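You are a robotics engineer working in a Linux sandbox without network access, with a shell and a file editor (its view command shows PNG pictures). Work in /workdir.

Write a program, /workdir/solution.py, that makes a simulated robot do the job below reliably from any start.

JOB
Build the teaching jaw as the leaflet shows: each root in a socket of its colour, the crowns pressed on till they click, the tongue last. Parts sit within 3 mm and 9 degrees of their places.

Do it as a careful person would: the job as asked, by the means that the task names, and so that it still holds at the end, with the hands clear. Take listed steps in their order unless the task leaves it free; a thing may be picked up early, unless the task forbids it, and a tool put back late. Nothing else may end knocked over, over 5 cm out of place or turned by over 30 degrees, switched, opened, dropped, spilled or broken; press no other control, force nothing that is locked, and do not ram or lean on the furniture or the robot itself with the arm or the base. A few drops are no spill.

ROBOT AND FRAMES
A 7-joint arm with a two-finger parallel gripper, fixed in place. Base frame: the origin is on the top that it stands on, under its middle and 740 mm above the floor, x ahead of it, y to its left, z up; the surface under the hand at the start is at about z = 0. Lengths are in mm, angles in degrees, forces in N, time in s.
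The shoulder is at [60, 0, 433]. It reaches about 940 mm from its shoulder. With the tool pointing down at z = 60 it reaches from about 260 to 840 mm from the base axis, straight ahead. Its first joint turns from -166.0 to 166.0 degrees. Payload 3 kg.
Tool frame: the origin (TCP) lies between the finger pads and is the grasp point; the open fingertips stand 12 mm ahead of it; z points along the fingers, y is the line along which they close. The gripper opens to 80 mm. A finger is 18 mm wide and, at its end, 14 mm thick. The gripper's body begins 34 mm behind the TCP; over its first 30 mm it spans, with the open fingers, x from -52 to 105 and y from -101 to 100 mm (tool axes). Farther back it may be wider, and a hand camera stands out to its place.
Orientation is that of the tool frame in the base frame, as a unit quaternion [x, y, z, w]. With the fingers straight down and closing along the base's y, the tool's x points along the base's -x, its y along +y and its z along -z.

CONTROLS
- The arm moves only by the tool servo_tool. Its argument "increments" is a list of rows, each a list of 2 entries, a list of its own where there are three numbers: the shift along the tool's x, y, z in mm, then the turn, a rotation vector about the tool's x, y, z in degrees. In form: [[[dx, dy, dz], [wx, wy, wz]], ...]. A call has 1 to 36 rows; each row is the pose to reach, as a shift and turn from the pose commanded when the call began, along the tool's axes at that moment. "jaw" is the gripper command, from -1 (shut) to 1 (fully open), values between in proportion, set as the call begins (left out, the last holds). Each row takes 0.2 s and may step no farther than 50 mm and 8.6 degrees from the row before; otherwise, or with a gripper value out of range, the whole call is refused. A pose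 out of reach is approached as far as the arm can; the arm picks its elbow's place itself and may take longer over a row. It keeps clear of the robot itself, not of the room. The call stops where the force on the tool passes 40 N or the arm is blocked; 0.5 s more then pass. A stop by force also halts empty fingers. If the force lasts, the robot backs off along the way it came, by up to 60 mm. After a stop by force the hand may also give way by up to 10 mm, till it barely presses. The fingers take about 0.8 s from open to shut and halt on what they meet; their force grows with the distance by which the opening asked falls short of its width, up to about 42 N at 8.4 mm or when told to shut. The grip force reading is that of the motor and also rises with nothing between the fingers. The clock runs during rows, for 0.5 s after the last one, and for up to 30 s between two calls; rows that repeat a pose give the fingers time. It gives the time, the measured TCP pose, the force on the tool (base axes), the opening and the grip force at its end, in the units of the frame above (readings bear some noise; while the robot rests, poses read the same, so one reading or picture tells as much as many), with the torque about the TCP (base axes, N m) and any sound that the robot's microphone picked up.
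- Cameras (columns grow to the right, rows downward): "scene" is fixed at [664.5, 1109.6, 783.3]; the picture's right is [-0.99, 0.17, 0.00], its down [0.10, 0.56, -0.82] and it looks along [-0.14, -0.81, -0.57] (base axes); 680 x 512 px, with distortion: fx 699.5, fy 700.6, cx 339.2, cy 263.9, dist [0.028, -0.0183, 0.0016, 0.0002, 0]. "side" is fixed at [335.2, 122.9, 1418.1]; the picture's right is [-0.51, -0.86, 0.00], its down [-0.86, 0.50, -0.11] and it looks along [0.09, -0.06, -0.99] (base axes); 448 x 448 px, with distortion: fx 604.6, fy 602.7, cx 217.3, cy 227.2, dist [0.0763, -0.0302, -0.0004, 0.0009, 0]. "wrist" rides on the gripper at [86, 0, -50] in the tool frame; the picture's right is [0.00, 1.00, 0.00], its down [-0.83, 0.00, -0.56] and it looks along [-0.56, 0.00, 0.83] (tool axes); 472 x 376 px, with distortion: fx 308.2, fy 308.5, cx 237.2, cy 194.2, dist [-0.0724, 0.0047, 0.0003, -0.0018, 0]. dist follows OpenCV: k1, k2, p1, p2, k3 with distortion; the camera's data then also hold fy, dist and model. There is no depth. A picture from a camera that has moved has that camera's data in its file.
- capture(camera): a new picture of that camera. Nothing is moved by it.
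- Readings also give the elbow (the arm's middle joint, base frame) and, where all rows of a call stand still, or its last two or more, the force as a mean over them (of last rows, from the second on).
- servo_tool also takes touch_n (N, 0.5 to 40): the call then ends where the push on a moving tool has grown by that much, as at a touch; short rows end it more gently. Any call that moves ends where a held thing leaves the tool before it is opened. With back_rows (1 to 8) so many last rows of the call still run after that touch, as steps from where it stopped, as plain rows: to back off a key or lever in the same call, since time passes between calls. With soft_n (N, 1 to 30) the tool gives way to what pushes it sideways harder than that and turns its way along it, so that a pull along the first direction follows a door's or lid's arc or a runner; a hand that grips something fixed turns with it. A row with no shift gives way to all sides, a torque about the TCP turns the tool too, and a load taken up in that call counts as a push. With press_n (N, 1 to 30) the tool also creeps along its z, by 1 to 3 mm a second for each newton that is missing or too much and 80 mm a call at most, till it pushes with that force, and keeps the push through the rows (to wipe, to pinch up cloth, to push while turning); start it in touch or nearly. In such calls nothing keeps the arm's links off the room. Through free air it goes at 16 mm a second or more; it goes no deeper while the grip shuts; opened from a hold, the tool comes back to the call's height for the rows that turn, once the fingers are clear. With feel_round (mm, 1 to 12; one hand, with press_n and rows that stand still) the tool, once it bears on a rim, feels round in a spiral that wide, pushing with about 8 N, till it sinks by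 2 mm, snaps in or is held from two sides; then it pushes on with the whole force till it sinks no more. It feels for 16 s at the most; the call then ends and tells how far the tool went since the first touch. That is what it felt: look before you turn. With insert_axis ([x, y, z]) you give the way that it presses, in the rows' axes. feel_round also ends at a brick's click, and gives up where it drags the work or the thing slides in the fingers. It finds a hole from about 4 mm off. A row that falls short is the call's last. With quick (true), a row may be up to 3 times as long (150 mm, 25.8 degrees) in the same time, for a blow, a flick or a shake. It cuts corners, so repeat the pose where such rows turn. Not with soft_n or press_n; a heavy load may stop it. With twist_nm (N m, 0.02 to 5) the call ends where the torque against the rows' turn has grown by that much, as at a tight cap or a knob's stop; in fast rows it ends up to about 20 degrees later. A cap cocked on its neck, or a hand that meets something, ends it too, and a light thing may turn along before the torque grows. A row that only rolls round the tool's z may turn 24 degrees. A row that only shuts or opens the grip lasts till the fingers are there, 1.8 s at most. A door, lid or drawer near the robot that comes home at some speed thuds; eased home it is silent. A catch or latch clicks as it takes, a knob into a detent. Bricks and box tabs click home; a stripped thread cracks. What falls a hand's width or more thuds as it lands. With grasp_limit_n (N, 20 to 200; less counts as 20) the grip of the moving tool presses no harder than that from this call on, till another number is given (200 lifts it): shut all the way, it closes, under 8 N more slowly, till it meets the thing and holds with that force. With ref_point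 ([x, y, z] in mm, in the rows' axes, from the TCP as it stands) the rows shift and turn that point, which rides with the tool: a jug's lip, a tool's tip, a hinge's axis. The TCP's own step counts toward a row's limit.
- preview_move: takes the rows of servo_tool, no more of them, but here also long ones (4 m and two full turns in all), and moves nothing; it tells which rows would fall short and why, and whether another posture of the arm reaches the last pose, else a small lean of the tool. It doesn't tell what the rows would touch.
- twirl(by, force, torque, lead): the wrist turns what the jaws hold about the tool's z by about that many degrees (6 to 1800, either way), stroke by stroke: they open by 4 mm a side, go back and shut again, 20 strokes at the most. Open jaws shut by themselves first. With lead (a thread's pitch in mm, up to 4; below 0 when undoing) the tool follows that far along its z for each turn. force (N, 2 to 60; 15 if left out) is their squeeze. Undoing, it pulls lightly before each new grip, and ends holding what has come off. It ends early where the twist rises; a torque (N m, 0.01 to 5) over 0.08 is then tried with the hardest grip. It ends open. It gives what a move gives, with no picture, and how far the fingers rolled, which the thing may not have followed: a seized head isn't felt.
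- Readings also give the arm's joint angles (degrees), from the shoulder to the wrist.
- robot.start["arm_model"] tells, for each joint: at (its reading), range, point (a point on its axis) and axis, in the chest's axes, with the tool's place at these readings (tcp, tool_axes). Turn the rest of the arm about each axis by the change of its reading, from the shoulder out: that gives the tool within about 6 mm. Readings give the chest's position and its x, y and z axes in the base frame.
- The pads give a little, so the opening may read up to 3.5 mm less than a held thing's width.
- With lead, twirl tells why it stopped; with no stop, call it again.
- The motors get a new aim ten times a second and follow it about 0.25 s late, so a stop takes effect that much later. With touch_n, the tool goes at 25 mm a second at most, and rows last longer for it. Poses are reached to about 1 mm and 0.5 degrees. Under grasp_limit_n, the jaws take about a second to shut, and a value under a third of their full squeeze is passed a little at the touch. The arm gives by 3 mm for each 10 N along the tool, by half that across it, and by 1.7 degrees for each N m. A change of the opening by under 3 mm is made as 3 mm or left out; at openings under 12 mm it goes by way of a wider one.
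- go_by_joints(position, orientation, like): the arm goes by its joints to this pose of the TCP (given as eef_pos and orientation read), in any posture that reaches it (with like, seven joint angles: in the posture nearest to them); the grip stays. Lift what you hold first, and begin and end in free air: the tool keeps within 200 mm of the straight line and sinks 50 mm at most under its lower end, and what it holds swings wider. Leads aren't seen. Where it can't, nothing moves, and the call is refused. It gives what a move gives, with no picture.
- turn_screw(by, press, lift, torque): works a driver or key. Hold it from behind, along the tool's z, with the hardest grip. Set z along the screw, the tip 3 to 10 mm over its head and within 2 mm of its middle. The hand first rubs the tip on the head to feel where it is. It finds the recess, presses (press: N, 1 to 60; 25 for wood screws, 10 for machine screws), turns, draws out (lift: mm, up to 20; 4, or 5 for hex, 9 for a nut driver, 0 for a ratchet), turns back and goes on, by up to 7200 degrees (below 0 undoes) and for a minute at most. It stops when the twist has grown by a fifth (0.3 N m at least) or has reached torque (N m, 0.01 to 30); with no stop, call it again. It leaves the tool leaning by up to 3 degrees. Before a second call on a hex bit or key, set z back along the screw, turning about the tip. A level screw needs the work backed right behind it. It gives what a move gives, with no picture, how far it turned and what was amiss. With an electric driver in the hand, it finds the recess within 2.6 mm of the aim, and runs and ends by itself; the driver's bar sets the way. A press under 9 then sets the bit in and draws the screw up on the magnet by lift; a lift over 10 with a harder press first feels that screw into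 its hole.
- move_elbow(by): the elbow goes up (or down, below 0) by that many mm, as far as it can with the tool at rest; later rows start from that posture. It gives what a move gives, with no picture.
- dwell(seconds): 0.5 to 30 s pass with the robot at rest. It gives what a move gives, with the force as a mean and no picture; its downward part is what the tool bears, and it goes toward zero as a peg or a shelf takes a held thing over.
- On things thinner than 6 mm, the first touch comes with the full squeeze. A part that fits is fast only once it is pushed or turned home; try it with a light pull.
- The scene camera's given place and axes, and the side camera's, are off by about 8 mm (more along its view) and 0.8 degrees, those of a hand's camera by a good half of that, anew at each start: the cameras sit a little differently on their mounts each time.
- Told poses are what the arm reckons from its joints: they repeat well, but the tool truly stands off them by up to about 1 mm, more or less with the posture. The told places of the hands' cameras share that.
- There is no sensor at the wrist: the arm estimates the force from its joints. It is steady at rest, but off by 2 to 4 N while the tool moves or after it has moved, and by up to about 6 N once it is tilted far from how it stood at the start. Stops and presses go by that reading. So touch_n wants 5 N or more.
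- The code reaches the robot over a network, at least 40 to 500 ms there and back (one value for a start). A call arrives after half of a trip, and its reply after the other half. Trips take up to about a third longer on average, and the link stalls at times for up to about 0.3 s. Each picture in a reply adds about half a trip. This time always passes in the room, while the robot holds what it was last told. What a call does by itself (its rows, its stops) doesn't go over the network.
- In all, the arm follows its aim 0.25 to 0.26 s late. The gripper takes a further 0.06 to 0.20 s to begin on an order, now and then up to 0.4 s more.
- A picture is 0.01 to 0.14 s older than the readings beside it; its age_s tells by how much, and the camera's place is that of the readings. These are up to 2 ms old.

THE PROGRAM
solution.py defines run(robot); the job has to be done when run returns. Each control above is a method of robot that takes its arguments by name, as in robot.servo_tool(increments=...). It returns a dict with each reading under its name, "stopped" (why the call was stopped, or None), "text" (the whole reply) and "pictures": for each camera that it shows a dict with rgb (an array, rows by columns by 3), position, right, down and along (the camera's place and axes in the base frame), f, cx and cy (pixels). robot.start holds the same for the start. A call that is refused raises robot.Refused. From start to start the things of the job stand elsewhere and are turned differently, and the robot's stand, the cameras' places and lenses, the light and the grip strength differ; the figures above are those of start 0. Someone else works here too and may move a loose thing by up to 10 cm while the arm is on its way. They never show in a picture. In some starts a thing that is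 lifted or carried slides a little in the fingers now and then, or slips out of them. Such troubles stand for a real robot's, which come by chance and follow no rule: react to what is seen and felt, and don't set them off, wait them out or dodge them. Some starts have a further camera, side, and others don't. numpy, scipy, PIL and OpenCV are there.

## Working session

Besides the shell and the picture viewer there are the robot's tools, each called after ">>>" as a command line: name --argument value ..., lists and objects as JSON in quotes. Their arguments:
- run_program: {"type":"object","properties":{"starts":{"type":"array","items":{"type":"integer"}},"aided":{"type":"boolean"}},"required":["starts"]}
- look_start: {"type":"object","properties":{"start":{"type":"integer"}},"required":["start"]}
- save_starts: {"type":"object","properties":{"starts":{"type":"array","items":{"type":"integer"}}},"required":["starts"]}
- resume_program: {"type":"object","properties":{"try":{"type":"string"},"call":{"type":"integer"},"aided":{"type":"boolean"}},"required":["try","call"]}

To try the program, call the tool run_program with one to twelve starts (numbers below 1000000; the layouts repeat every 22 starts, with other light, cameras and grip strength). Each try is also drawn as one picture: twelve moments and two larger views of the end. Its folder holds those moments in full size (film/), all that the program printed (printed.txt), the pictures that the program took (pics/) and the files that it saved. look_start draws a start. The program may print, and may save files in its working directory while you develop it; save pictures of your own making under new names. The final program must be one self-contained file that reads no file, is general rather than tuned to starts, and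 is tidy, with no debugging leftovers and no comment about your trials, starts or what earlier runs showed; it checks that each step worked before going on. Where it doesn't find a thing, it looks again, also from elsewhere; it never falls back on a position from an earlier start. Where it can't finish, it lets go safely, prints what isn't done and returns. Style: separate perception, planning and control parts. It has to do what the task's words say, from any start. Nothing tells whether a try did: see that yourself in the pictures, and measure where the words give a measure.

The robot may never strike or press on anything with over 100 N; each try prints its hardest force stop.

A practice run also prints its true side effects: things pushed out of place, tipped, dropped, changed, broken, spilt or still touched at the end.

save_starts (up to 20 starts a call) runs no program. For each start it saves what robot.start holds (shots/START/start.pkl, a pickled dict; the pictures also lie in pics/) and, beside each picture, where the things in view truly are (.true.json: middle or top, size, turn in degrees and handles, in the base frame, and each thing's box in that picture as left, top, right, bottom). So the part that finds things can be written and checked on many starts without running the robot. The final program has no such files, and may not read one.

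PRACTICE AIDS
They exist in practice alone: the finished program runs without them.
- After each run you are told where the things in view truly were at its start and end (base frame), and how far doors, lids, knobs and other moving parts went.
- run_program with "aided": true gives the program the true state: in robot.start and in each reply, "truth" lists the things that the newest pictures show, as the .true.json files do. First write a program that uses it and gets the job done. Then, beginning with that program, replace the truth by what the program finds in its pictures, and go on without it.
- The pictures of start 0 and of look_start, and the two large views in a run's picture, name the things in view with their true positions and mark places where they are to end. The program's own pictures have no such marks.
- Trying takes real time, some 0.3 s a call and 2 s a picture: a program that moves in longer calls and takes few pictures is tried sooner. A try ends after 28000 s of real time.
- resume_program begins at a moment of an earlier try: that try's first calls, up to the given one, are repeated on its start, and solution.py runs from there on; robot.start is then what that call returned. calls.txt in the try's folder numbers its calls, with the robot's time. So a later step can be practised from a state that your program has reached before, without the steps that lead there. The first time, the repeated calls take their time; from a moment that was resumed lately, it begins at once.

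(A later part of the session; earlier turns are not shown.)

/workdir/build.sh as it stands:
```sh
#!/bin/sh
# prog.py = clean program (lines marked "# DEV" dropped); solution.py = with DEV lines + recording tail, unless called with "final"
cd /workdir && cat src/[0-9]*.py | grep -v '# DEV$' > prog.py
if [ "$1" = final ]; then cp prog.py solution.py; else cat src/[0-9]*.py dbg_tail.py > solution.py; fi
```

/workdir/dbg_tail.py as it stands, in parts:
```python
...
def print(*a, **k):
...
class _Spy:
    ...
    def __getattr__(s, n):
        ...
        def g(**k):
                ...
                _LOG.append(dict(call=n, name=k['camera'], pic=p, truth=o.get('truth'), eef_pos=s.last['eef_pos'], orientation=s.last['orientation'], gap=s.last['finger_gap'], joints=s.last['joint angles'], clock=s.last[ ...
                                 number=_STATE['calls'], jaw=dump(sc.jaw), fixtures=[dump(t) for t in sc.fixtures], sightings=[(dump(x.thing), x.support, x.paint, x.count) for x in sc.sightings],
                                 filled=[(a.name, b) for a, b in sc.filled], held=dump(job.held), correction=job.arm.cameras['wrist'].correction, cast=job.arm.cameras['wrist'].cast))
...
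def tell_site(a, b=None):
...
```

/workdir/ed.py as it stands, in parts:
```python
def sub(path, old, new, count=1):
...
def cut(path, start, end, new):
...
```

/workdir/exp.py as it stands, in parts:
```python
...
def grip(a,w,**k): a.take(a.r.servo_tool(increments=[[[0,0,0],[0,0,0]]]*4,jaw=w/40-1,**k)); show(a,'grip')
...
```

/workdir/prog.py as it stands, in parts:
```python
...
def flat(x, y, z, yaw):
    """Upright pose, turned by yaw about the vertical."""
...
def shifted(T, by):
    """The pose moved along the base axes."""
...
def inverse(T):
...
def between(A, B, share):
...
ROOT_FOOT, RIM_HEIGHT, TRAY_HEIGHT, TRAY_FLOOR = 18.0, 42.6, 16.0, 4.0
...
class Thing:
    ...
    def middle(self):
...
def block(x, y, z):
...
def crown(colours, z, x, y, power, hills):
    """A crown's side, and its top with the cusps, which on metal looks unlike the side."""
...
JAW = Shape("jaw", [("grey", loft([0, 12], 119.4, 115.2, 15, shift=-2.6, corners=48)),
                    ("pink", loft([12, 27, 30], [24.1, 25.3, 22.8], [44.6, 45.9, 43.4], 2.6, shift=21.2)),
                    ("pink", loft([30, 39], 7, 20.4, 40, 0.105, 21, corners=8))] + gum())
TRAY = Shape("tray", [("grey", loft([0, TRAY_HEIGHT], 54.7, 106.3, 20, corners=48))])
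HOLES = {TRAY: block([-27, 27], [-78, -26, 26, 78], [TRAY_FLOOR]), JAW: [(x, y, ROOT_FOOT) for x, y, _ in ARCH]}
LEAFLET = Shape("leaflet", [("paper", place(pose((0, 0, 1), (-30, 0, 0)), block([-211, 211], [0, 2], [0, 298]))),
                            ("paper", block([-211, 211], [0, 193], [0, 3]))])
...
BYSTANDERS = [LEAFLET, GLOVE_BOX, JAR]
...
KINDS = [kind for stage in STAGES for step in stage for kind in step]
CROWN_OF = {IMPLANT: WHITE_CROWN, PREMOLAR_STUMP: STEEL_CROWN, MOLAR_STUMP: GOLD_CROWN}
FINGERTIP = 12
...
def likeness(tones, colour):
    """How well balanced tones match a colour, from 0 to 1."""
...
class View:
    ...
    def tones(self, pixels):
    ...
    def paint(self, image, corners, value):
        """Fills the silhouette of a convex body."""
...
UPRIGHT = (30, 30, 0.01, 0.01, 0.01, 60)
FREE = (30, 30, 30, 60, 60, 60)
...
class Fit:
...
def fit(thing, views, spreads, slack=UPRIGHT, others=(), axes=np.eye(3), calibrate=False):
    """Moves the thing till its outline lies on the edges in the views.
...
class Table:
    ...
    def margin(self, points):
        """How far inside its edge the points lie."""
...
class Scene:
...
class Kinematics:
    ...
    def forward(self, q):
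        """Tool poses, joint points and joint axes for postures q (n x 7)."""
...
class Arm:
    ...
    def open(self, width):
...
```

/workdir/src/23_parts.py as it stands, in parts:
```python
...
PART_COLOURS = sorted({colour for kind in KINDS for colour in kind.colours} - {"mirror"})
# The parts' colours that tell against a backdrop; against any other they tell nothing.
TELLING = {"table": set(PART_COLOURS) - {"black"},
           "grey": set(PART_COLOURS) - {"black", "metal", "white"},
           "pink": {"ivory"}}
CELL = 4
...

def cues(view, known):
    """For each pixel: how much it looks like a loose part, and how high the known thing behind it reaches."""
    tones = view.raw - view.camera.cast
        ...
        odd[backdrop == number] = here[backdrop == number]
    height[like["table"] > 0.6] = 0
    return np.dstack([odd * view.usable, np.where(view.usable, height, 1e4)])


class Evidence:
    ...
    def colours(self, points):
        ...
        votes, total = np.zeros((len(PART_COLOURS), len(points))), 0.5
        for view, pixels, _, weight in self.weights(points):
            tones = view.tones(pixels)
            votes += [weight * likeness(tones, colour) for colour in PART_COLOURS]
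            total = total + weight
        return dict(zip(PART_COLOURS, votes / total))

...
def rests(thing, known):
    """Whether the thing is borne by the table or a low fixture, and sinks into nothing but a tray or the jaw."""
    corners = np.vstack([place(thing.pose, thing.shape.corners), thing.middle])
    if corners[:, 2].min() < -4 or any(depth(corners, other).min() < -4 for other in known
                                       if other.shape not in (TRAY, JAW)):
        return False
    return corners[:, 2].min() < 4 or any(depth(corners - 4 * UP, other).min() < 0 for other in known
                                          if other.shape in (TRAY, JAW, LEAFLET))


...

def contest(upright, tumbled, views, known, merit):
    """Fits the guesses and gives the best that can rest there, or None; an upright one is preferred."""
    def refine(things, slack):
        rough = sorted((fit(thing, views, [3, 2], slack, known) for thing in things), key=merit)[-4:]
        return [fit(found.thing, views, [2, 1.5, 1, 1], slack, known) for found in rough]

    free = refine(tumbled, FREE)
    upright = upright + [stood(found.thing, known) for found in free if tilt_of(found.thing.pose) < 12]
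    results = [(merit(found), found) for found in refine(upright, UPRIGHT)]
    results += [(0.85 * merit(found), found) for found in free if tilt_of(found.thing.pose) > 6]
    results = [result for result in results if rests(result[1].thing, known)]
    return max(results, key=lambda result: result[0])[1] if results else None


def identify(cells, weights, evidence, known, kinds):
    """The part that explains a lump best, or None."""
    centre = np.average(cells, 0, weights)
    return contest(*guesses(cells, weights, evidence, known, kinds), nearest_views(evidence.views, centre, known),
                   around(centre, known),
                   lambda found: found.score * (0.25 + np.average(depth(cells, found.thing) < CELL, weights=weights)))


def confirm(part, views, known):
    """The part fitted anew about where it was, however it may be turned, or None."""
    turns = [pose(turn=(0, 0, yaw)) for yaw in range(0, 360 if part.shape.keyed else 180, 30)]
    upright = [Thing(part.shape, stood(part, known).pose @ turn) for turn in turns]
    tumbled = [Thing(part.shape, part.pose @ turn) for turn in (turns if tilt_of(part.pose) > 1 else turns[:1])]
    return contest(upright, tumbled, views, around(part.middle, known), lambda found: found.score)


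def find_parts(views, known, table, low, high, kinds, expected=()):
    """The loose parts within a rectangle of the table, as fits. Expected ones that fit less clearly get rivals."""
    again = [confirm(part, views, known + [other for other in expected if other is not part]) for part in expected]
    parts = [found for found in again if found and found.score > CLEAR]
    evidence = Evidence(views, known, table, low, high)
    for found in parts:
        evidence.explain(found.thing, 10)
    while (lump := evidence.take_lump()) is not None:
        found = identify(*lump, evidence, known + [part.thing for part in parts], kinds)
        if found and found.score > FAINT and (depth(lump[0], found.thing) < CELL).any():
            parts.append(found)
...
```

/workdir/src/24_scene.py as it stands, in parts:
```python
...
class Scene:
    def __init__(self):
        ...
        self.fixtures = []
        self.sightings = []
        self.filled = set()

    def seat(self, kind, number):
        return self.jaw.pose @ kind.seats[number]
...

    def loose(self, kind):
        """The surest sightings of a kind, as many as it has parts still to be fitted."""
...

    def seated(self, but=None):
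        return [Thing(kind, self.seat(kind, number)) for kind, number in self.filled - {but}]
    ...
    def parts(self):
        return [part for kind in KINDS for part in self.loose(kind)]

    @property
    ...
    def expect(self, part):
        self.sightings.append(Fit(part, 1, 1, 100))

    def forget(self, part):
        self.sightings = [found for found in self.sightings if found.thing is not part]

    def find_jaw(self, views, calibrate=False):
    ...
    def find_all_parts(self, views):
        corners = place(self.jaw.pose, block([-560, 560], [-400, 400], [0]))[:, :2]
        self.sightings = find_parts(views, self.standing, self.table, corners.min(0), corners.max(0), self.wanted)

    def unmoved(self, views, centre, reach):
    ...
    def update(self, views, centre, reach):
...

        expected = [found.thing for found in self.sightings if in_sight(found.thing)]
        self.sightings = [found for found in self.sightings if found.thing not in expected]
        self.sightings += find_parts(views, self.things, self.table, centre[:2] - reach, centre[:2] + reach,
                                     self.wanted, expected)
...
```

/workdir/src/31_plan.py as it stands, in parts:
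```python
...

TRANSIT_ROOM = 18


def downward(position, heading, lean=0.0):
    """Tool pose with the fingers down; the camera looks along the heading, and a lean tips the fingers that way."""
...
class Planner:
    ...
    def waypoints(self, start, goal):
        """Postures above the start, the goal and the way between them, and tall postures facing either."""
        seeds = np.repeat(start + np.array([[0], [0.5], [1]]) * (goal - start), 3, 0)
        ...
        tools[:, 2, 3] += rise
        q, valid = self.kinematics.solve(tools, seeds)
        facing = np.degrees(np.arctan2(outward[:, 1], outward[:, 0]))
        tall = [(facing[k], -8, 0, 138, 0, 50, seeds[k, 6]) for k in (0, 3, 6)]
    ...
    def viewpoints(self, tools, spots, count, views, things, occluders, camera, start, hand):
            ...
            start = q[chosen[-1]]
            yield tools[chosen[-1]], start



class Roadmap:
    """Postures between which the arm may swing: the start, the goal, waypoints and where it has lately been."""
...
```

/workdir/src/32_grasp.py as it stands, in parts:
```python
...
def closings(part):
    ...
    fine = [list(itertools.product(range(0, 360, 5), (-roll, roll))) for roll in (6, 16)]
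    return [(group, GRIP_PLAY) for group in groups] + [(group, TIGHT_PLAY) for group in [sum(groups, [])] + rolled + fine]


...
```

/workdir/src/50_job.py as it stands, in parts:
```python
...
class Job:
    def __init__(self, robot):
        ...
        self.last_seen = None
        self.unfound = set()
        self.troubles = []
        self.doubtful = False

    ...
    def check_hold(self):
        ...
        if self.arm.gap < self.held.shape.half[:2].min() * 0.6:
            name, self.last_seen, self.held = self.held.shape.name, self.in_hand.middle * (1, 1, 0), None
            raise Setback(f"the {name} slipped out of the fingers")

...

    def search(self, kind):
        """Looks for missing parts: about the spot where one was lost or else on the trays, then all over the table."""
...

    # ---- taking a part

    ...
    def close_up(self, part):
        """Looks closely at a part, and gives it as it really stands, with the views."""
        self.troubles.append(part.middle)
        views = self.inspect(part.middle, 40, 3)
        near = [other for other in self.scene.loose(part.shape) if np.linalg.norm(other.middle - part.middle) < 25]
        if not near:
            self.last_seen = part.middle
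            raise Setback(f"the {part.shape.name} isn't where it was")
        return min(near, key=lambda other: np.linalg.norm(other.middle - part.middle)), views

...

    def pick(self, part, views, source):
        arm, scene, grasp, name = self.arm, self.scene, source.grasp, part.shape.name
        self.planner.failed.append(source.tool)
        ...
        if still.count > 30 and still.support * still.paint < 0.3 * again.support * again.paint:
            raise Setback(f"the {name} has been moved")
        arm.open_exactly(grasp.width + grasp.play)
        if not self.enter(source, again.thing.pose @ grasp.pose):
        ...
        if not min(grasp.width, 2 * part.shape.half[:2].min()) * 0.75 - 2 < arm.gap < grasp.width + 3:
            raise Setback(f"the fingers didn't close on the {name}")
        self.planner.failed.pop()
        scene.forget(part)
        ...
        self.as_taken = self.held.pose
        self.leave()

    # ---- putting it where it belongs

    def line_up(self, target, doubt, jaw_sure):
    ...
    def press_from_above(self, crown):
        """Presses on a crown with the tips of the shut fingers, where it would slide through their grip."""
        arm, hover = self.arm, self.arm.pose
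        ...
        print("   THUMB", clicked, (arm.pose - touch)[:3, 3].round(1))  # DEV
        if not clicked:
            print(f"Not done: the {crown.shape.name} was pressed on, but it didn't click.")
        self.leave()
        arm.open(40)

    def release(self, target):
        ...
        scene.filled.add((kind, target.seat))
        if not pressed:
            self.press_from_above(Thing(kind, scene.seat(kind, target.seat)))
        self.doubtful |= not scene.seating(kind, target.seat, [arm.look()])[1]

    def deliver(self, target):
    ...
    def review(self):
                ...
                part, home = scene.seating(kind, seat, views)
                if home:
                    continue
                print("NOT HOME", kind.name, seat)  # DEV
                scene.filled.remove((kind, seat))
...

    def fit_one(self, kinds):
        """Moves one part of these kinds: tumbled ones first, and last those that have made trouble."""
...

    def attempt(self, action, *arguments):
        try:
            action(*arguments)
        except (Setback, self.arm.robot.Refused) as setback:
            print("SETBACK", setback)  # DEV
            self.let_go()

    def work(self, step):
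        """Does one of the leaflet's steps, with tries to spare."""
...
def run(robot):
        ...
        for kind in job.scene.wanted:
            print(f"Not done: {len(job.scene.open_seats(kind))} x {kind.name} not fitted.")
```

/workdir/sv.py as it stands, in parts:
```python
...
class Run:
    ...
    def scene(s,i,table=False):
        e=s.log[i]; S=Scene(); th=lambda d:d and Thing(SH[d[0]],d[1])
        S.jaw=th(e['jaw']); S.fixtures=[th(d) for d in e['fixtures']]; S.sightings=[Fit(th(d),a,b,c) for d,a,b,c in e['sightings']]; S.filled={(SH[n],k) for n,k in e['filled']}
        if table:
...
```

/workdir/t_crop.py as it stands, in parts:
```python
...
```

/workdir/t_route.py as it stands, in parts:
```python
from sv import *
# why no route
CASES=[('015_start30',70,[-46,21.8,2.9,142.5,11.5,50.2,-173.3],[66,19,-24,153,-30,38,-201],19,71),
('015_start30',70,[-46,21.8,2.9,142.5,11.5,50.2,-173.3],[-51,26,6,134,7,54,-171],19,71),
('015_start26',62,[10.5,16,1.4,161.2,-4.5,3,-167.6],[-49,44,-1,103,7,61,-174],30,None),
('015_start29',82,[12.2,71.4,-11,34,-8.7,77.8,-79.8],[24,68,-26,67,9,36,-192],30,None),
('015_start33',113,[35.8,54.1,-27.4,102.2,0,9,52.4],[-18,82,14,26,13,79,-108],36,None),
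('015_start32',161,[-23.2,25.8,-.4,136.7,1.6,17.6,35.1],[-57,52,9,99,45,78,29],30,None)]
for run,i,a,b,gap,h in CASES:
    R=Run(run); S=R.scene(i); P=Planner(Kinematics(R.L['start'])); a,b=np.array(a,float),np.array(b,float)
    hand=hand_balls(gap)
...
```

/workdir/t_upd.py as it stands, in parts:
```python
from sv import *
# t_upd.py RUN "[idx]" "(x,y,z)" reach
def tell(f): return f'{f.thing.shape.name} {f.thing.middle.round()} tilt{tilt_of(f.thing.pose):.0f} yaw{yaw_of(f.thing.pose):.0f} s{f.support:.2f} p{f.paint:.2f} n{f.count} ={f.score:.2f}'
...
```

```bash
cd /workdir && sed -n 1,30p src/00_head.py && sed -n 1,60p src/10_shapes.py && sed -n 96,116p src/10_shapes.py && cat ed.py
```

```text
"""Builds the teaching jaw: roots into their sockets, crowns pressed on, the tongue last.

The file has five parts: the kit's shapes, perception, planning, control and the job itself.
Lengths are in mm, angles in degrees, and poses are 4 x 4 matrices in the base frame.
"""
import copy
import functools
import itertools
from dataclasses import dataclass, replace

import cv2
import numpy as np
from scipy import ndimage
from scipy.sparse.csgraph import dijkstra
from scipy.spatial import ConvexHull
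from scipy.spatial.transform import Rotation

UP = np.array([0.0, 0.0, 1.0])


def pose(position=(0, 0, 0), turn=(0, 0, 0)):
    """Pose from a position and a rotation vector."""
    T = np.eye(4)
    T[:3, :3] = cv2.Rodrigues(np.radians(np.asarray(turn, float)))[0]
    T[:3, 3] = position
    return T


def flat(x, y, z, yaw):
    """Upright pose, turned by yaw about the vertical."""

# ======================================================================================
# The kit: every thing is a set of convex pieces, each of one colour
# ======================================================================================

FACETS = unit(np.array([d for d in itertools.product((-1, 0, 1), repeat=3) if any(d)]
                       + [(x, y, 0) for x in (-2, -1, 1, 2) for y in (-2, -1, 1, 2) if abs(x) != abs(y)]
                       + [(0, -3 ** 0.5, 1), (0, 3 ** 0.5, -1)], float))
ROOT_FOOT, RIM_HEIGHT, TRAY_HEIGHT, TRAY_FLOOR = 18.0, 42.6, 16.0, 4.0


class Shape:
    def __init__(self, name, pieces):
        self.name = name
        self.colours = [colour for colour, _ in pieces]
        self.pieces = [corners for _, corners in pieces]
        self.bounds = np.array([(corners @ FACETS.T).max(0) for corners in self.pieces])
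        self.corners = np.vstack(self.pieces)
        low, high = self.corners.min(0), self.corners.max(0)
        self.middle, self.half = (low + high) / 2, (high - low) / 2
        self.radius = np.linalg.norm(self.corners - self.middle, axis=1).max()


class Kind(Shape):
    """A part to be fitted: how high it is held, where it goes, and whether it goes in one way round only."""

    def __init__(self, name, pieces, grip, places, foot=ROOT_FOOT, keyed=False):
        super().__init__(name, pieces)
        self.grip, self.keyed = grip, keyed
        self.seats = [flat(x, y, foot, yaw) for x, y, yaw in places]
        self.rooted = foot == ROOT_FOOT


@dataclass(eq=False)
class Thing:
    shape: Shape
    pose: np.ndarray

    @property
    def middle(self):
        return place(self.pose, self.shape.middle)


def loft(z, x, y, power=2.0, taper=0.0, shift=0.0, corners=32):
    """Corners of a body through level rings, given their heights and half sizes; a high power squares them."""
    angle = (np.arange(corners) + 0.5) * 2 * np.pi / corners
    u, v = (np.sign(w) * np.abs(w) ** (2 / power) for w in (np.cos(angle), np.sin(angle)))
    z, x, y, shift = (column[:, None] for column in np.broadcast_arrays(np.atleast_1d(z), x, y, shift))
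    return np.stack([u * (x - taper * v * y), shift + v * y, z + 0 * u], -1).reshape(-1, 3)


def block(x, y, z):
    return lattice(x, y, z).reshape(-1, 3).astype(float)


def root(colour, x, y, taper=0.0):
    inset = np.array([2.5, 1.2, 0, 0])
    return [(colour, loft([0, 2.4, 7, 24.6], x - inset, y - inset, 14, taper, corners=16))]


    spots = [(-95.9, 75.0, -81)] + ARCH + [(95.9, 75.0, 81)]
    widths = np.array([21, 22.1, 23.7, 23.5, 21.2, 20.4, 19.2, 17.7, 17.5])
    slices = [place(flat(x, y, 0, yaw), loft([12, 34.5, 42.3], 0, width - np.array([0, 2.4, 4.5]), 14, corners=8))
              for (x, y, yaw), width in zip(spots, np.r_[widths, widths[::-1]])]
    return [("pink", np.vstack(pair)) for pair in zip(slices, slices[1:])]


RIMS = Shape("socket rims", [
    (colour, place(flat(x, y, 0, yaw), loft(RIM_HEIGHT, *RIM_SIZES[colour][:2], 12, RIM_SIZES[colour][2])))
    for (x, y, yaw), colour in zip(ARCH, ARCH_COLOURS)])
JAW = Shape("jaw", [("grey", loft([0, 12], 119.4, 115.2, 15, shift=-2.6, corners=48)),
                    ("pink", loft([12, 27, 30], [24.1, 25.3, 22.8], [44.6, 45.9, 43.4], 2.6, shift=21.2)),
                    ("pink", loft([30, 39], 7, 20.4, 40, 0.105, 21, corners=8))] + gum())
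TRAY = Shape("tray", [("grey", loft([0, TRAY_HEIGHT], 54.7, 106.3, 20, corners=48))])
HOLES = {TRAY: block([-27, 27], [-78, -26, 26, 78], [TRAY_FLOOR]), JAW: [(x, y, ROOT_FOOT) for x, y, _ in ARCH]}
LEAFLET = Shape("leaflet", [("paper", place(pose((0, 0, 1), (-30, 0, 0)), block([-211, 211], [0, 2], [0, 298]))),
                            ("paper", block([-211, 211], [0, 193], [0, 3]))])
GLOVE_BOX = Shape("glove box", [("navy", block([-110, 110], [-57.5, 57.5], [0, 56]))])
JAR = Shape("jar", [("green", loft([0, 41], 31, 31))])
BYSTANDERS = [LEAFLET, GLOVE_BOX, JAR]
STAND = Shape("stand", [("black", block([-205, 150], [-130, 220], [65, 105])),
def sub(path, old, new, count=1):
    s=open(path).read()
    assert s.count(old)==count, (path, old, s.count(old))
    open(path,'w').write(s.replace(old,new))
def cut(path, start, end, new):
    s=open(path).read(); i=s.index(start); j=s.index(end,i) if end else len(s)
    open(path,'w').write(s[:i]+new+s[j:])
```

```bash
cd /workdir
python - <<'E'
from ed import *
P='src/23_parts.py'
sub(P,'''    height[like["table"] > 0.6] = 0
    return np.dstack([odd * view.usable, np.where(view.usable, height, 1e4)])
''','''    tops, holes = grey_tops(view, known)
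    tops &= backdrop == backdrops.index("grey")
    if tops.sum() > 200:
        darker = np.median(tones[tops, 0]) - tones[tops, 0]
        odd[tops] = np.maximum(odd[tops], ((darker - 0.2) / 0.15).clip(0, 1) * (1 - like["table"][tops]))
    height[like["table"] > 0.6] = 0
    return np.dstack([odd * view.usable, np.where(view.usable & ~holes, height, 1e4)])
''')
sub(P,'''def cues(view, known):
''','''def grey_tops(view, known):
    """Masks of the evenly lit tops of the trays and the jaw's plate, and of the trays' holes."""
    tops, holes = np.zeros((2, *view.usable.shape), np.uint8)
    for thing in known:
        if thing.shape in HOLES:
            plate = thing.shape.pieces[0]
            view.paint(tops, place(thing.pose, plate[plate[:, 2] > 0] * (0.95, 0.97, 1)), 1)
        if thing.shape is TRAY:
            for x, y, _ in HOLES[TRAY]:
                view.paint(holes, place(thing.pose, block([x - 14, x + 14], [y - 14, y + 14], [TRAY_HEIGHT])), 1)
    return tops & view.usable > holes, holes > 0


def cues(view, known):
''')
sub(P,'''    """Whether the thing is borne by the table or a low fixture, and sinks into nothing but a tray or the jaw."""
    corners = np.vstack([place(thing.pose, thing.shape.corners), thing.middle])
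    if corners[:, 2].min() < -4 or any(depth(corners, other).min() < -4 for other in known
                                       if other.shape not in (TRAY, JAW)):
        return False
    return corners[:, 2].min() < 4 or any(depth(corners - 4 * UP, other).min() < 0 for other in known
                                          if other.shape in (TRAY, JAW, LEAFLET))
''','''    """Whether the thing is borne by the table, a tray or the jaw, and sinks into nothing else."""
    corners = np.vstack([place(thing.pose, thing.shape.corners), thing.middle])
    lowest = corners[:, 2].min()
    if lowest < -4 or any(depth(corners, other).min() < -4 for other in known if other.shape not in HOLES):
        return False
    return lowest < 5 or any(depth(corners - 4 * UP, other).min() < 0 for other in known if other.shape in HOLES)
''')
cut(P,'def contest(',None,'''def contest(upright, tumbled, views, known, merit):
    """Fits the guesses, with a preference for upright ones. Gives the best fit of each likely kind, best first."""
    def refine(things, slack):
        rough = sorted(((merit(found), found) for found in (fit(thing, views, [3, 2], slack, known) for thing in things)),
                       key=lambda result: -result[0])
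        firsts = {found.thing.shape: found for value, found in rough[::-1] if value > 0.4 * rough[0][0]}
        chosen = {*firsts.values(), *(found for _, found in rough[:4])}
        return [fit(found.thing, views, [2, 1.5, 1, 1], slack, known) for found in chosen]

    free = refine(tumbled, FREE)
    upright = upright + [stood(found.thing, known) for found in free if tilt_of(found.thing.pose) < 12]
    results = [(merit(found), found) for found in refine(upright, UPRIGHT)]
    results += [(0.85 * merit(found), found) for found in free if tilt_of(found.thing.pose) > 6]
    results = sorted((result for result in results if result[1].score > FAINT and rests(result[1].thing, known)),
                     key=lambda result: -result[0])
    best = {}
    for value, found in results:
        if value > 0.5 * results[0][0]:
            best.setdefault(found.thing.shape, found)
    return list(best.values())


def identify(cells, weights, evidence, known, kinds):
    """The fits that explain a lump."""
    centre = np.average(cells, 0, weights)
    return contest(*guesses(cells, weights, evidence, known, kinds), nearest_views(evidence.views, centre, known),
                   around(centre, known),
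                   lambda found: found.score * (0.25 + np.average(depth(cells, found.thing) < CELL, weights=weights)))


def confirm(part, views, known):
    """The part fitted anew about where it was, however it may be turned: one fit or none."""
    turns = [pose(turn=(0, 0, yaw)) for yaw in range(0, 360 if part.shape.keyed else 180, 30)]
    upright = [Thing(part.shape, stood(part, known).pose @ turn) for turn in turns]
    tumbled = [Thing(part.shape, part.pose @ turn) for turn in (turns if tilt_of(part.pose) > 1 else turns[:1])]
    return contest(upright, tumbled, views, around(part.middle, known), lambda found: found.score)


def overlap(a, b):
    return min(depth(a.middle, b), depth(b.middle, a)) < 3


def find_parts(views, known, table, low, high, kinds, expected=()):
    """What stands within a rectangle of the table: for each spot, the fits of the kinds that it may be."""
    fits = [found for part in expected
            for found in confirm(part, views, known + [other for other in expected if not overlap(part, other)])]
    parts = [found.thing for found in fits if found.score > CLEAR]
    evidence = Evidence(views, known, table, low, high)
    for part in parts:
        evidence.explain(part, 10)
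    while (lump := evidence.take_lump()) is not None:
        rivals = identify(*lump, evidence, known + parts, kinds)
        if rivals and (depth(lump[0], rivals[0].thing) < CELL).any():
            fits += rivals
            parts.append(rivals[0].thing)
            evidence.explain(parts[-1], 10)
        else:
            evidence.clear(lump[0])
    spots = {}
    for found in sorted(fits, key=lambda found: -found.score):
        first = next((thing for thing in spots if overlap(thing, found.thing)), found.thing)
        spots.setdefault(first, {}).setdefault(found.thing.shape, found)
    return list(spots.values())

''')
P='src/24_scene.py'
sub(P,'''        self.sightings = []
        self.filled = set()
''','''        self.sightings = []
        self.suspects = []
        self.filled = set()
''')
cut(P,'    def loose(self, kind):','    def seated(','''    def worth(self, found):
        """A fit's score, lessened by every failure with such a part at that spot."""
        failures = sum(other.shape is found.thing.shape and np.linalg.norm(other.middle - found.thing.middle) < 15
                       for other in self.suspects)
        return found.score * 0.6 ** failures

    @property
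    def believed(self):
        """The fits that best account for the parts still to be fitted, one at most for each sighting."""
        needed = [kind for kind in KINDS for _ in self.open_seats(kind)]
        worths = np.zeros((len(self.sightings), len(needed)))
        for row, rivals in zip(worths, self.sightings):
            for kind, found in rivals.items():
                row[[kind is other for other in needed]] = self.worth(found)
        return [self.sightings[row][needed[column]] for row, column in zip(*linear_sum_assignment(-worths))
                if worths[row, column] > 0]

    def loose(self, kind):
        return [part for part in self.parts if part.shape is kind]

    def lacks(self, kind):
        """Whether a part of this kind is missing or in doubt."""
        sure = [found for found in self.believed if found.thing.shape is kind and self.worth(found) > FAINT]
        return len(sure) < len(self.open_seats(kind))

''')
sub(P,'''        return [part for kind in KINDS for part in self.loose(kind)]
''','''        return [found.thing for found in self.believed]
''')
sub(P,'''        self.sightings.append(Fit(part, 1, 1, 100))
''','''        self.sightings.append({part.shape: Fit(part, 1, 1, 100)})
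''')
sub(P,'''        self.sightings = [found for found in self.sightings if found.thing is not part]
''','''        self.sightings = [rivals for rivals in self.sightings
                          if not any(overlap(found.thing, part) for found in rivals.values())]
''')
sub(P,'''        expected = [found.thing for found in self.sightings if in_sight(found.thing)]
        self.sightings = [found for found in self.sightings if found.thing not in expected]
''','''        stale = [rivals for rivals in self.sightings if any(in_sight(found.thing) for found in rivals.values())]
        expected = [found.thing for rivals in stale for found in rivals.values() if found.thing.shape in self.wanted]
        self.sightings = [rivals for rivals in self.sightings if rivals not in stale]
''')
sub(P,'''        self.sightings = find_parts(views, self.standing, self.table, corners.min(0), corners.max(0), self.wanted)
''','''        self.sightings = find_parts(views, self.standing, self.table, corners.min(0), corners.max(0), self.wanted)
''')
sub('src/00_head.py','from scipy.sparse.csgraph','from scipy.optimize import linear_sum_assignment\nfrom scipy.sparse.csgraph')
sub('dbg_tail.py','for x in sc.sightings]','for r in sc.sightings for x in r.values()]')
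sub('sv.py',"S.sightings=[Fit(th(d),a,b,c) for d,a,b,c in e['sightings']]","S.sightings=grouped([Fit(th(d),a,b,c) for d,a,b,c in e['sightings']])")
open('sv.py','a').write('''
def grouped(fits):
    spots={}
    for found in sorted(fits, key=lambda found: -found.score):
        first = next((thing for thing in spots if overlap(thing, found.thing)), found.thing)
        spots.setdefault(first, {}).setdefault(found.thing.shape, found)
    return list(spots.values())
def allfits(S): return [f for r in S.sightings for f in r.values()]
def tell(f): return f'{f.thing.shape.name} {f.thing.middle.round()} tilt{tilt_of(f.thing.pose):.0f} yaw{yaw_of(f.thing.pose):.0f} s{f.support:.2f} p{f.paint:.2f} n{f.count} ={f.score:.2f}'
''')
open('t_upd.py','w').write('''from sv import *
# t_upd.py RUN "[idx]" "(x,y,z)" reach
R=Run(sys.argv[1]); idx=eval(sys.argv[2]); c=np.array(eval(sys.argv[3]),float); reach=float(sys.argv[4])
V=[R.view(i) for i in idx]; S=R.scene(idx[0],True)
print('before',*[tell(f) for f in allfits(S) if np.linalg.norm(f.thing.middle-c)<reach+60],sep='\\n  ')
t=time.time(); S.update(V,c,reach)
print(f'after {time.time()-t:.1f}s',*[tell(f)+(' *' if f in S.believed else '') for f in allfits(S) if np.linalg.norm(f.thing.middle-c)<reach+60],sep='\\n  ')
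''')
E
./build.sh; export OMP_NUM_THREADS=1; python t_upd.py 015_start36 "[170,171,172]" "(422,340,20)" 70; python t_upd.py 015_start36 "[130,131,132,133]" "(412,351,20)" 140;python t_upd.py 015_start28 "[114,115,116]" "(704,216,35)" 70; cat t_parts.py
```

```text
before
  implant [422. 341.  10.] tilt74 yaw-62 s0.39 p0.48 n309 =0.16
after 2.9s
  steel crown [421. 335.  17.] tilt18 yaw-88 s0.30 p0.88 n172 =0.21
  implant [423. 340.  10.] tilt74 yaw-60 s0.35 p0.56 n294 =0.17 *
before
  gold crown [447. 481.   9.] tilt0 yaw41 s0.47 p0.73 n643 =0.32
  steel crown [420. 336.  13.] tilt24 yaw143 s0.31 p0.85 n168 =0.21
after 6.9s
  gold crown [447. 481.   9.] tilt0 yaw42 s0.57 p0.81 n501 =0.43 *
  steel crown [419. 333.  12.] tilt44 yaw-34 s0.28 p0.78 n169 =0.18
  implant [422. 341.  10.] tilt74 yaw117 s0.38 p0.53 n305 =0.18 *
  white crown [377. 259.  13.] tilt40 yaw-116 s0.22 p0.60 n178 =0.11
  implant [381. 261.  11.] tilt84 yaw-63 s0.18 p0.61 n141 =0.08
before
  implant [705. 212.  35.] tilt0 yaw69 s0.18 p0.54 n247 =0.08
after 2.1s
  steel crown [686. 206.  30.] tilt124 yaw-171 s0.21 p0.95 n101 =0.14
  implant [691. 209.  28.] tilt64 yaw5 s0.18 p0.83 n268 =0.13 *
  white crown [697. 214.  30.] tilt80 yaw0 s0.17 p0.55 n276 =0.08
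  steel crown [693. 186.  26.] tilt0 yaw22 s0.16 p0.91 n166 =0.12
  white crown [706. 179.  25.] tilt0 yaw42 s0.15 p0.76 n292 =0.10
  implant [688. 180.  35.] tilt0 yaw-1 s0.12 p0.90 n276 =0.10
  implant [705. 216.  35.] tilt0 yaw-141 s0.15 p0.68 n281 =0.09
from sv import *
import collections
K={'model '+k.name:k for k in KINDS}
for s in map(int,sys.argv[1:]):
    L,V,fx=scene(s); t0=time.time(); table=Table(V); J=fx[1].pose
    c=place(J,block([-520,520],[-350,350],[0]))
    P=find_parts(V,fx,table,c.min(0)[:2],c.max(0)[:2],KINDS); dt=time.time()-t0
    ALL=P; P=[p for k in KINDS for p in sorted([q for q in ALL if q.thing.shape is k],key=lambda q:-q.score)[:len(k.seats)]]
    T=[t for t in truths(L) if t['name'] in K]; used=set(); bad=[]; errs=[]
    for p in P:
        d=[np.linalg.norm(p.thing.middle-t['centre']) for t in T]; k=int(np.argmin(d)); t=T[k]; kind=p.thing.shape
        info=f'{kind.name}@{p.thing.middle.round()} tilt{tilt_of(p.thing.pose):.0f} sup{p.support:.2f} p{p.paint:.2f} n{p.count}'
        if d[k]<15:
            used.add(k); e=wrap(yaw_of(p.thing.pose)-t['yaw'],360 if kind.keyed else 180)
            if K[t['name']] is not kind or d[k]>3.5 or abs(tilt_of(p.thing.pose)-t['tilt'])>8 or abs(e)>12: bad.append(f'  BAD {info} true {t["name"]} d{d[k]:.1f} yawerr{e:.0f} tilt{t["tilt"]}')
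            errs.append((d[k],abs(e),p.score))
        elif kind not in (WISDOM,TONGUE,WHITE_CROWN,STEEL_CROWN,GOLD_CROWN) or tilt_of(p.thing.pose)>5 or p.score<.2 or sum(q.thing.shape is kind for q in P)>len(kind.seats): bad.append('  EXTRA '+info)
    bad+=[f'  MISS {t["name"]} {t["centre"]} tilt{t["tilt"]}' for k,t in enumerate(T) if k not in used]
    cnt=collections.Counter(p.thing.shape for p in P)
    print(s,f'{dt:.0f}s',len(ALL),'dropped',[round(p.score,2) for p in ALL if p not in P],'med',np.median(errs,0),'minscore',round(min(e[2] for e in errs),2),{k.name:cnt[k] for k in KINDS if cnt[k]!=len(k.seats)}); [print(b) for b in bad]; sys.stdout.flush()
    pickle.dump([(p.thing.shape.name,p.thing.pose,p.support,p.paint) for p in P],open(f'v/parts{s}.pkl','wb'))
```

```bash
cd /workdir && python - <<'E'
from ed import *
P='src/23_parts.py'
sub(P,'''        for view, pixels, _, weight in self.weights(points):
            tones = view.tones(pixels)
            votes += [weight * likeness(tones, colour) for colour in PART_COLOURS]
''','''        for view, pixels, odd, weight in self.weights(points):
            tones = view.tones(pixels)
            votes += [weight * likeness(tones, colour) * (odd if colour in GREYISH else 1) for colour in PART_COLOURS]
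''')
sub(P,'''           "grey": set(PART_COLOURS) - {"black", "metal", "white"},
''','''           "grey": set(PART_COLOURS) - {"black", *GREYISH},
''')
sub(P,'''# The parts' colours that tell''','''GREYISH = ("metal", "white")
# The parts' colours that tell''')
sub('t_parts.py','''ALL=P; P=[p for k in KINDS for p in sorted([q for q in ALL if q.thing.shape is k],key=lambda q:-q.score)[:len(k.seats)]]''','''S=Scene(); S.sightings=P; ALL=allfits(S); P=S.believed''')
sub('t_parts.py','''[round(p.score,2) for p in ALL if p not in P]''','''sorted([float(round(p.score,2)) for p in ALL if p not in P])[::-1][:4]''')
E
./build.sh; export OMP_NUM_THREADS=1; python t_upd.py 015_start36 "[130,131,132,133]" "(412,351,20)" 140;python t_upd.py 015_start28 "[114,115,116]" "(704,216,35)" 70; (python t_parts.py 0 1 2 3 4 5 6 7 8 9 10 > v/p1.txt 2>&1 &  python t_parts.py 11 12 13 14 15 16 17 18 19 20 21 > v/p2.txt 2>&1; wait); cat v/p1.txt v/p2.txt | cut -c1-150
```

```text
before
  gold crown [447. 481.   9.] tilt0 yaw41 s0.47 p0.73 n643 =0.32
  steel crown [420. 336.  13.] tilt24 yaw143 s0.31 p0.85 n168 =0.21
after 6.8s
  gold crown [447. 481.   9.] tilt0 yaw42 s0.57 p0.81 n501 =0.43 *
  implant [422. 341.  10.] tilt74 yaw117 s0.38 p0.53 n305 =0.18 *
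  steel crown [419. 337.  13.] tilt15 yaw-50 s0.25 p0.84 n182 =0.18
before
  implant [705. 212.  35.] tilt0 yaw69 s0.18 p0.54 n247 =0.08
after 1.1s
  implant [689. 197.  23.] tilt0 yaw134 s0.37 p0.90 n197 =0.28 *
  steel crown [693. 194.  26.] tilt0 yaw134 s0.28 p0.88 n161 =0.20
  implant [705. 216.  35.] tilt0 yaw-141 s0.15 p0.68 n281 =0.09
Still running in the background as job /tmp/bash_jobs.1000/74027ba54fd5 (pid 7407).
```

```bash
cd /workdir && python - <<'E'
from ed import *
P='src/31_plan.py'
sub(P,'''TRANSIT_ROOM = 18
''','''TRANSIT_ROOM = 18
SIDESTEPS = np.array([place(flat(0, 0, 0, heading), step) for heading in range(0, 360, 60)
                      for step in ((60, 0, 25), (130, 0, 110))])
''')
sub(P,'''        """Postures above the start, the goal and the way between them, and tall postures facing either."""''',
'''        """Postures above and beside the start and the goal, above the way between them, and tall ones."""''')
sub(P,'''        q, valid = self.kinematics.solve(tools, seeds)
        facing''','''        ends = np.repeat([start, goal], len(SIDESTEPS), 0)
        beside = self.kinematics.forward(ends)[0]
        beside[:, :3, 3] += np.tile(SIDESTEPS, (2, 1))
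        q, valid = self.kinematics.solve(np.vstack([tools, beside]), np.vstack([seeds, ends]))
        facing''')
sub(P,'''            yield tools[chosen[-1]], start



class''','''            yield tools[chosen[-1]], start


class''')
P='src/32_grasp.py'
sub(P,'''    return [(group, GRIP_PLAY) for group in groups] + [(group, TIGHT_PLAY) for group in [sum(groups, [])] + rolled + fine]
''','''    tight = [sum(groups, []), *rolled, *fine]
    return [(group, GRIP_PLAY) for group in groups] + [(group, TIGHT_PLAY) for group in tight]
''')
open(P,'a').write('''
    def cramp(self, way):
        """How awkward the part would lie after sliding this way; infinite if it can't go there."""
        corners = place(self.part.pose, self.kind.corners[::3]) + np.linspace(0.2, 1, 5)[:, None, None] * way
        gaps = np.min([depth(corners, thing).min(1) for thing in self.things], 0)
        spot = self.part.middle + way
        if gaps.min() < 1.5 or self.scene.table.margin(spot) < self.kind.radius + 20:
            return np.inf
        overhead = room(np.array([[*spot[:2], 110, 0]]), self.things, 110)[0]
        radius = np.linalg.norm((spot - self.planner.kinematics.shoulder)[:2])
        return ((110 - overhead) / 15 + max(25 - gaps[-1], 0) / 8 + abs(radius - np.clip(radius, 300, 680)) / 30
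                + np.linalg.norm(way) / 60)

    def dragging(self):
        """Sites between which the shut fingertips, bearing on the part, draw it into the open; or None."""
        corners = place(self.part.pose, self.kind.corners)
        if corners[:, 2].min() > 3:
            return None
        top = corners[corners[:, 2] > corners[:, 2].max() - 2].mean(0)
        sites = [Site(Grasp(inverse(self.part.pose) @ downward(top, heading, lean)
                            @ pose((-9 * np.sign(lean), 0, -FINGERTIP)), 0, 0), self.part.pose, abs(lean) / 20)
                 for heading in range(0, 360, 15) for lean in range(-60, 61, 15)]
        sources = self.accessible(self.roomy(sites, lambda site: [site.tool], self.things), self.things, 40, EXITS)
        sources = {source.grasp: source for source in sources}
        ways = [place(flat(0, 0, 0, heading), (length, 0, 0)) for heading in range(0, 360, 20) for length in (35, 70)]
        targets = [Site(grasp, shifted(self.part.pose, way), source.cost + cramp)
                   for way, cramp in zip(ways, map(self.cramp, ways)) for grasp, source in sources.items()]
        target = self.target(self.roomy(cheapest(targets), lambda site: [
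            between(sources[site.grasp].tool, site.tool, share) for share in (0.15, 0.4, 0.7)], self.things))
        return target and (sources[target.grasp], target)
''')
P='src/24_scene.py'
cut(P,'    def worth(self, found):','    @property\n    def believed','''    def failures(self, part):
        """How often work on such a part at that spot has come to nothing."""
        return sum(other.shape is part.shape and np.linalg.norm(other.middle - part.middle) < 15
                   for other in self.suspects)

    def worth(self, found):
        return found.score * 0.6 ** self.failures(found.thing)

''')
P='src/50_job.py'
sub(P,'''        self.unfound = set()
        self.troubles = []
''','''        self.searched = []
        self.unclicked = set()
''')
sub(P,'''        self.unfound = set()
''','''        self.searched = []
''')
sub(P,'''            name, self.last_seen, self.held = self.held.shape.name, self.in_hand.middle * (1, 1, 0), None
''','''            name, self.last_seen = self.held.shape.name, self.in_hand.middle * (1, 1, 0)
            self.held, self.searched = None, []
''')
cut(P,'    def search(self, kind):','    # ---- taking a part','''    def look_about(self, spot, kinds):
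        """Looks about the spot where a part was lost. It may even have dropped into its seat."""
        scene, views = self.scene, self.inspect(spot, 110, 4)
        print("   about", spot.round(), len(views), [len(scene.loose(kind)) for kind in kinds])  # DEV
        for kind in filter(scene.lacks, kinds if depth(spot + 5 * UP, scene.jaw) < 20 else []):
            scene.filled |= {(kind, seat) for seat in scene.open_seats(kind) if scene.seating(kind, seat, views)[1]}
            if kind in CROWN_OF.values() and not scene.open_seats(kind):
                self.unclicked.add(kind)

    def search(self, kinds, lost):
        """Looks for missing parts: near where one was lost, on the trays, and then all over the table."""
        scene = self.scene
        tiles = place(scene.jaw.pose, block(np.arange(-480, 481, 160), np.arange(-320, 321, 160), [20]))
        tiles = [tile for tile in tiles if scene.table.margin(tile) > 0 and depth(tile + 65 * UP, scene.stand) > -40]
        tiles.sort(key=lambda tile: np.linalg.norm(tile - (scene.jaw.middle if lost is None else lost)))
        near = 0 if lost is None else 6
        for centre in tiles[:near] + [thing.middle for thing in scene.fixtures if thing.shape is TRAY] + tiles[near:]:
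            if not any(map(scene.lacks, kinds)):
                return
            if all(np.linalg.norm(centre - done) > 30 for done in self.searched):
                self.searched.append(centre)
                self.inspect(centre, 110, 4)
                print("   search", centre.round(), [len(scene.loose(kind)) for kind in kinds])  # DEV

''')
sub(P,'''        self.troubles.append(part.middle)
''','')
sub(P,'''    def pick(self, part, views, source):
''','''    def drag(self, part, source, target):
        """Draws a part into the open with the tips of the shut fingers."""
        arm, way = self.arm, (target.rest - source.rest)[:3, 3]
        print("DRAG", part.shape.name, part.middle.round(), way.round(), tell_site(source, target))  # DEV
        self.planner.failed.append(source.tool)
        self.scene.suspects.append(part)
        arm.shut()
        if not self.travel(source.hover, source.posture):
            raise Setback(f"the arm finds no way to the {part.shape.name}")
        self.last_seen = part.middle + way / 2
        if self.enter(source, shifted(source.tool, 4 * UP)):
            arm.feel(shifted(source.tool, -6 * UP), 6)
            arm.move(shifted(arm.pose, way - 6 * GIVE * UP), 25, touch_n=20)
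            self.way_out = target.way_out(arm.pose) if not arm.stopped else self.way_out
        self.leave()
        arm.open(40)

    def pick(self, part, views, source):
''')
sub(P,'''        """Presses on a crown with the tips of the shut fingers, where it would slide through their grip."""''',
'''        """Presses on a crown with the tips of the shut fingers; tells whether it clicked."""''')
sub(P,'''        if not clicked:
            print(f"Not done: the {crown.shape.name} was pressed on, but it didn't click.")
        self.leave()
        arm.open(40)
''','''        self.leave()
        arm.open(40)
        return clicked
''')
sub(P,'''        if not pressed:
            self.press_from_above(Thing(kind, scene.seat(kind, target.seat)))
        self.doubtful |= not scene.seating(kind, target.seat, [arm.look()])[1]
''','''        self.unclicked.discard(kind)
        if not pressed and not self.press_from_above(Thing(kind, scene.seat(kind, target.seat))):
            self.unclicked.add(kind)
        self.doubtful |= not scene.seating(kind, target.seat, [arm.look()])[1] or kind in self.unclicked
''')
sub(P,'''                if home:
                    continue
''','''                if home and kind not in self.unclicked:
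                    continue
''')
cut(P,'    def fit_one(self, kinds):','    def attempt(','''    def move_on(self, part):
        """Takes a part to its seat, or else to where it can be taken better."""
        scene = self.scene
        part, views = self.close_up(part)
        transfers = self.transfers(part)
        if plan := transfers.plan():
            return self.carry(part, views, *plan)
        if scene.failures(part) < 2 and (plan := transfers.dragging()):
            return self.drag(part, *plan)
        hemmed_in = any(thing.shape in BYSTANDERS and depth(part.middle, thing) < 120 for thing in scene.fixtures)
        for leeway in (4, 8) if hemmed_in else ():
            if plan := self.transfers(part, leeway=leeway).plan():
                print("   leeway", leeway)  # DEV
                return self.carry(part, views, *plan)
        self.make_room(part)

    def fit_one(self, kinds):
        """Moves one part of these kinds: tumbled ones first, and last those that have made trouble."""
        scene, lost, self.last_seen = self.scene, self.last_seen, None
        if lost is not None:
            self.look_about(lost, kinds)
        self.search(kinds, lost)
        if parts := [part for part in scene.parts if part.shape in kinds]:
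            part = min(parts, key=lambda part: (scene.failures(part), tilt_of(part.pose) < 10,
                                                np.linalg.norm(part.middle - self.arm.pose[:3, 3])))
            if not self.attempt(self.move_on, part):
                scene.suspects.append(part)

''')
sub(P,'''        try:
            action(*arguments)
        except (Setback, self.arm.robot.Refused) as setback:
            print("SETBACK", setback)  # DEV
            self.let_go()
''','''        """Tells whether an action went through; after a setback the hand is freed."""
        try:
            action(*arguments)
            return True
        except (Setback, self.arm.robot.Refused) as setback:
            print("SETBACK", setback)  # DEV
            self.let_go()
            return False
''')
sub(P,'''            print(f"Not done: {len(job.scene.open_seats(kind))} x {kind.name} not fitted.")
''','''            print(f"Not done: {len(job.scene.open_seats(kind))} x {kind.name} not fitted.")
        for kind in job.unclicked:
            print(f"Not done: the {kind.name} didn't click.")
''')
sub(P,'''            raise Setback(f"the fingers didn't close on the {name}")
''','''            self.last_seen = part.middle
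            raise Setback(f"the fingers didn't close on the {name}")
''')
sub(P,'''            raise Setback(f"the {name} has been moved")
''','''            self.last_seen = part.middle
            raise Setback(f"the {name} has been moved")
''')
E
sleep 200; cat v/p1.txt v/p2.txt | cut -c1-150
```

```text
0 71s 25 dropped [0.21, 0.13, 0.1, 0.09] med [1.24 0.6  0.33] minscore 0.17 {}
1 71s 34 dropped [0.13, 0.12, 0.12, 0.11] med [1.09 1.73 0.2 ] minscore 0.11 {}
  EXTRA steel crown@[532. 354.  10.] tilt0 sup0.29 p0.64 n234
  BAD incisor@[ 313. -109.   25.] tilt0 sup0.26 p0.48 n262 true model incisor d0.9 yawerr-150 tilt0
2 63s 27 dropped [0.18, 0.12, 0.11, 0.1] med [0.94 0.96 0.3 ] minscore 0.15 {}
3 63s 21 dropped [0.14, 0.13, 0.08] med [0.98 2.77 0.19] minscore 0.14 {'incisor': 2}
  EXTRA gold crown@[301. 146.   9.] tilt0 sup0.26 p0.68 n480
  EXTRA wisdom tooth@[628.  50.  22.] tilt0 sup0.27 p0.67 n349
  MISS model incisor [229.0, -90.0, 29.0] tilt0
  MISS model incisor [193.0, -130.0, 29.0] tilt0
4 66s 24 dropped [0.13, 0.09, 0.09, 0.09] med [1.06 2.62 0.22] minscore 0.13 {}
  EXTRA steel crown@[786.  96.  16.] tilt162 sup0.47 p0.73 n113
5 61s 23 dropped [0.11, 0.09, 0.09] med [1.03 1.43 0.29] minscore 0.24 {}
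6 75s 28 dropped [0.17, 0.12, 0.11, 0.1] med [1.37 1.02 0.28] minscore 0.15 {}
  BAD implant@[688. 196.  23.] tilt0 sup0.24 p0.84 n262 true model implant d1.5 yawerr87 tilt0
7 78s 26 dropped [0.15, 0.15, 0.14, 0.1] med [1.05 2.04 0.19] minscore 0.08 {}
  BAD wisdom tooth@[686. 366.  22.] tilt0 sup0.33 p0.69 n419 true model wisdom tooth d1.4 yawerr-90 tilt0
  EXTRA steel crown@[834. 202.  10.] tilt0 sup0.31 p0.68 n250
  EXTRA gold crown@[807. 290.   9.] tilt0 sup0.29 p0.67 n474
8 55s 22 dropped [0.09, 0.08] med [1.52 0.94 0.33] minscore 0.19 {}
9 75s 23 dropped [0.13, 0.11, 0.09] med [1.28 1.14 0.26] minscore 0.2 {}
10 51s 23 dropped [0.16, 0.13, 0.09, 0.08] med [1.5  1.54 0.21] minscore 0.13 {'premolar': 2}
  BAD molar@[ 345. -134.   24.] tilt7 sup0.30 p0.54 n285 true model molar d4.4 yawerr-90 tilt0
  EXTRA wisdom tooth@[655. 192.  26.] tilt0 sup0.20 p0.48 n313
  BAD incisor@[318. -18.  25.] tilt6 sup0.33 p0.45 n228 true model incisor d4.4 yawerr-177 tilt0
  MISS model premolar [284.0, 22.0, 29.0] tilt0
11 44s 25 dropped [0.13, 0.11, 0.11, 0.1] med [1.08 0.95 0.3 ] minscore 0.13 {}
12 65s 29 dropped [0.18, 0.13, 0.11, 0.1] med [1.07 1.86 0.21] minscore 0.12 {}
  BAD premolar stump@[350. -44.  23.] tilt0 sup0.27 p0.52 n299 true model premolar stump d2.4 yawerr-14 tilt0
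13 54s 31 dropped [0.24, 0.18, 0.16, 0.14] med [1.15 0.99 0.25] minscore 0.09 {}
  EXTRA white crown@[622. 618.   9.] tilt0 sup0.34 p0.55 n278
  EXTRA steel crown@[402. 508.  10.] tilt0 sup0.29 p0.80 n215
  BAD incisor@[367.  65.  26.] tilt13 sup0.34 p0.62 n215 true model incisor d2.8 yawerr175 tilt0
14 77s 27 dropped [0.21, 0.13, 0.13, 0.11] med [1.08 1.81 0.27] minscore 0.11 {}
  BAD implant@[424. 339.  10.] tilt74 sup0.26 p0.49 n360 true model implant d1.9 yawerr-40 tilt74
15 50s 30 dropped [0.15, 0.14, 0.13, 0.12] med [1.11 1.91 0.23] minscore 0.1 {}
16 52s 27 dropped [0.11, 0.1, 0.1, 0.09] med [1.48 1.34 0.21] minscore 0.1 {}
  EXTRA steel crown@[366. 639.  16.] tilt169 sup0.46 p0.89 n84
  EXTRA gold crown@[412. 705.   9.] tilt0 sup0.31 p0.68 n399
17 61s 28 dropped [0.14, 0.13, 0.12, 0.11] med [1.36 1.21 0.21] minscore 0.09 {'premolar': 2}
  EXTRA steel crown@[524. 380.   8.] tilt10 sup0.47 p0.51 n206
  EXTRA wisdom tooth@[508. 288.  22.] tilt0 sup0.42 p0.36 n431
  MISS model premolar [293.0, 0.0, 29.0] tilt0
18 54s 24 dropped [0.14, 0.14, 0.13, 0.13] med [1.23 1.14 0.24] minscore 0.16 {}
  BAD molar@[320. -24.  25.] tilt7 sup0.37 p0.61 n346 true model molar d3.4 yawerr89 tilt0
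  EXTRA white crown@[768. 389.   9.] tilt0 sup0.39 p0.51 n359
  EXTRA implant@[182.  69.   9.] tilt66 sup0.42 p0.86 n35
  EXTRA steel crown@[190.  95.  20.] tilt57 sup0.26 p0.80 n90
  MISS model implant [398.0, 473.0, 20.0] tilt0
19 62s 24 dropped [0.1, 0.09, 0.09, 0.08] med [0.97 1.66 0.27] minscore 0.12 {}
20 75s 22 dropped [0.12, 0.11] med [1.43 1.35 0.31] minscore 0.13 {}
  BAD canine@[321.  46.   7.] tilt84 sup0.53 p0.74 n438 true model canine d1.1 yawerr-13 tilt84
21 61s 25 dropped [0.1, 0.1, 0.09, 0.09] med [1.37 1.89 0.21] minscore 0.09 {}
```

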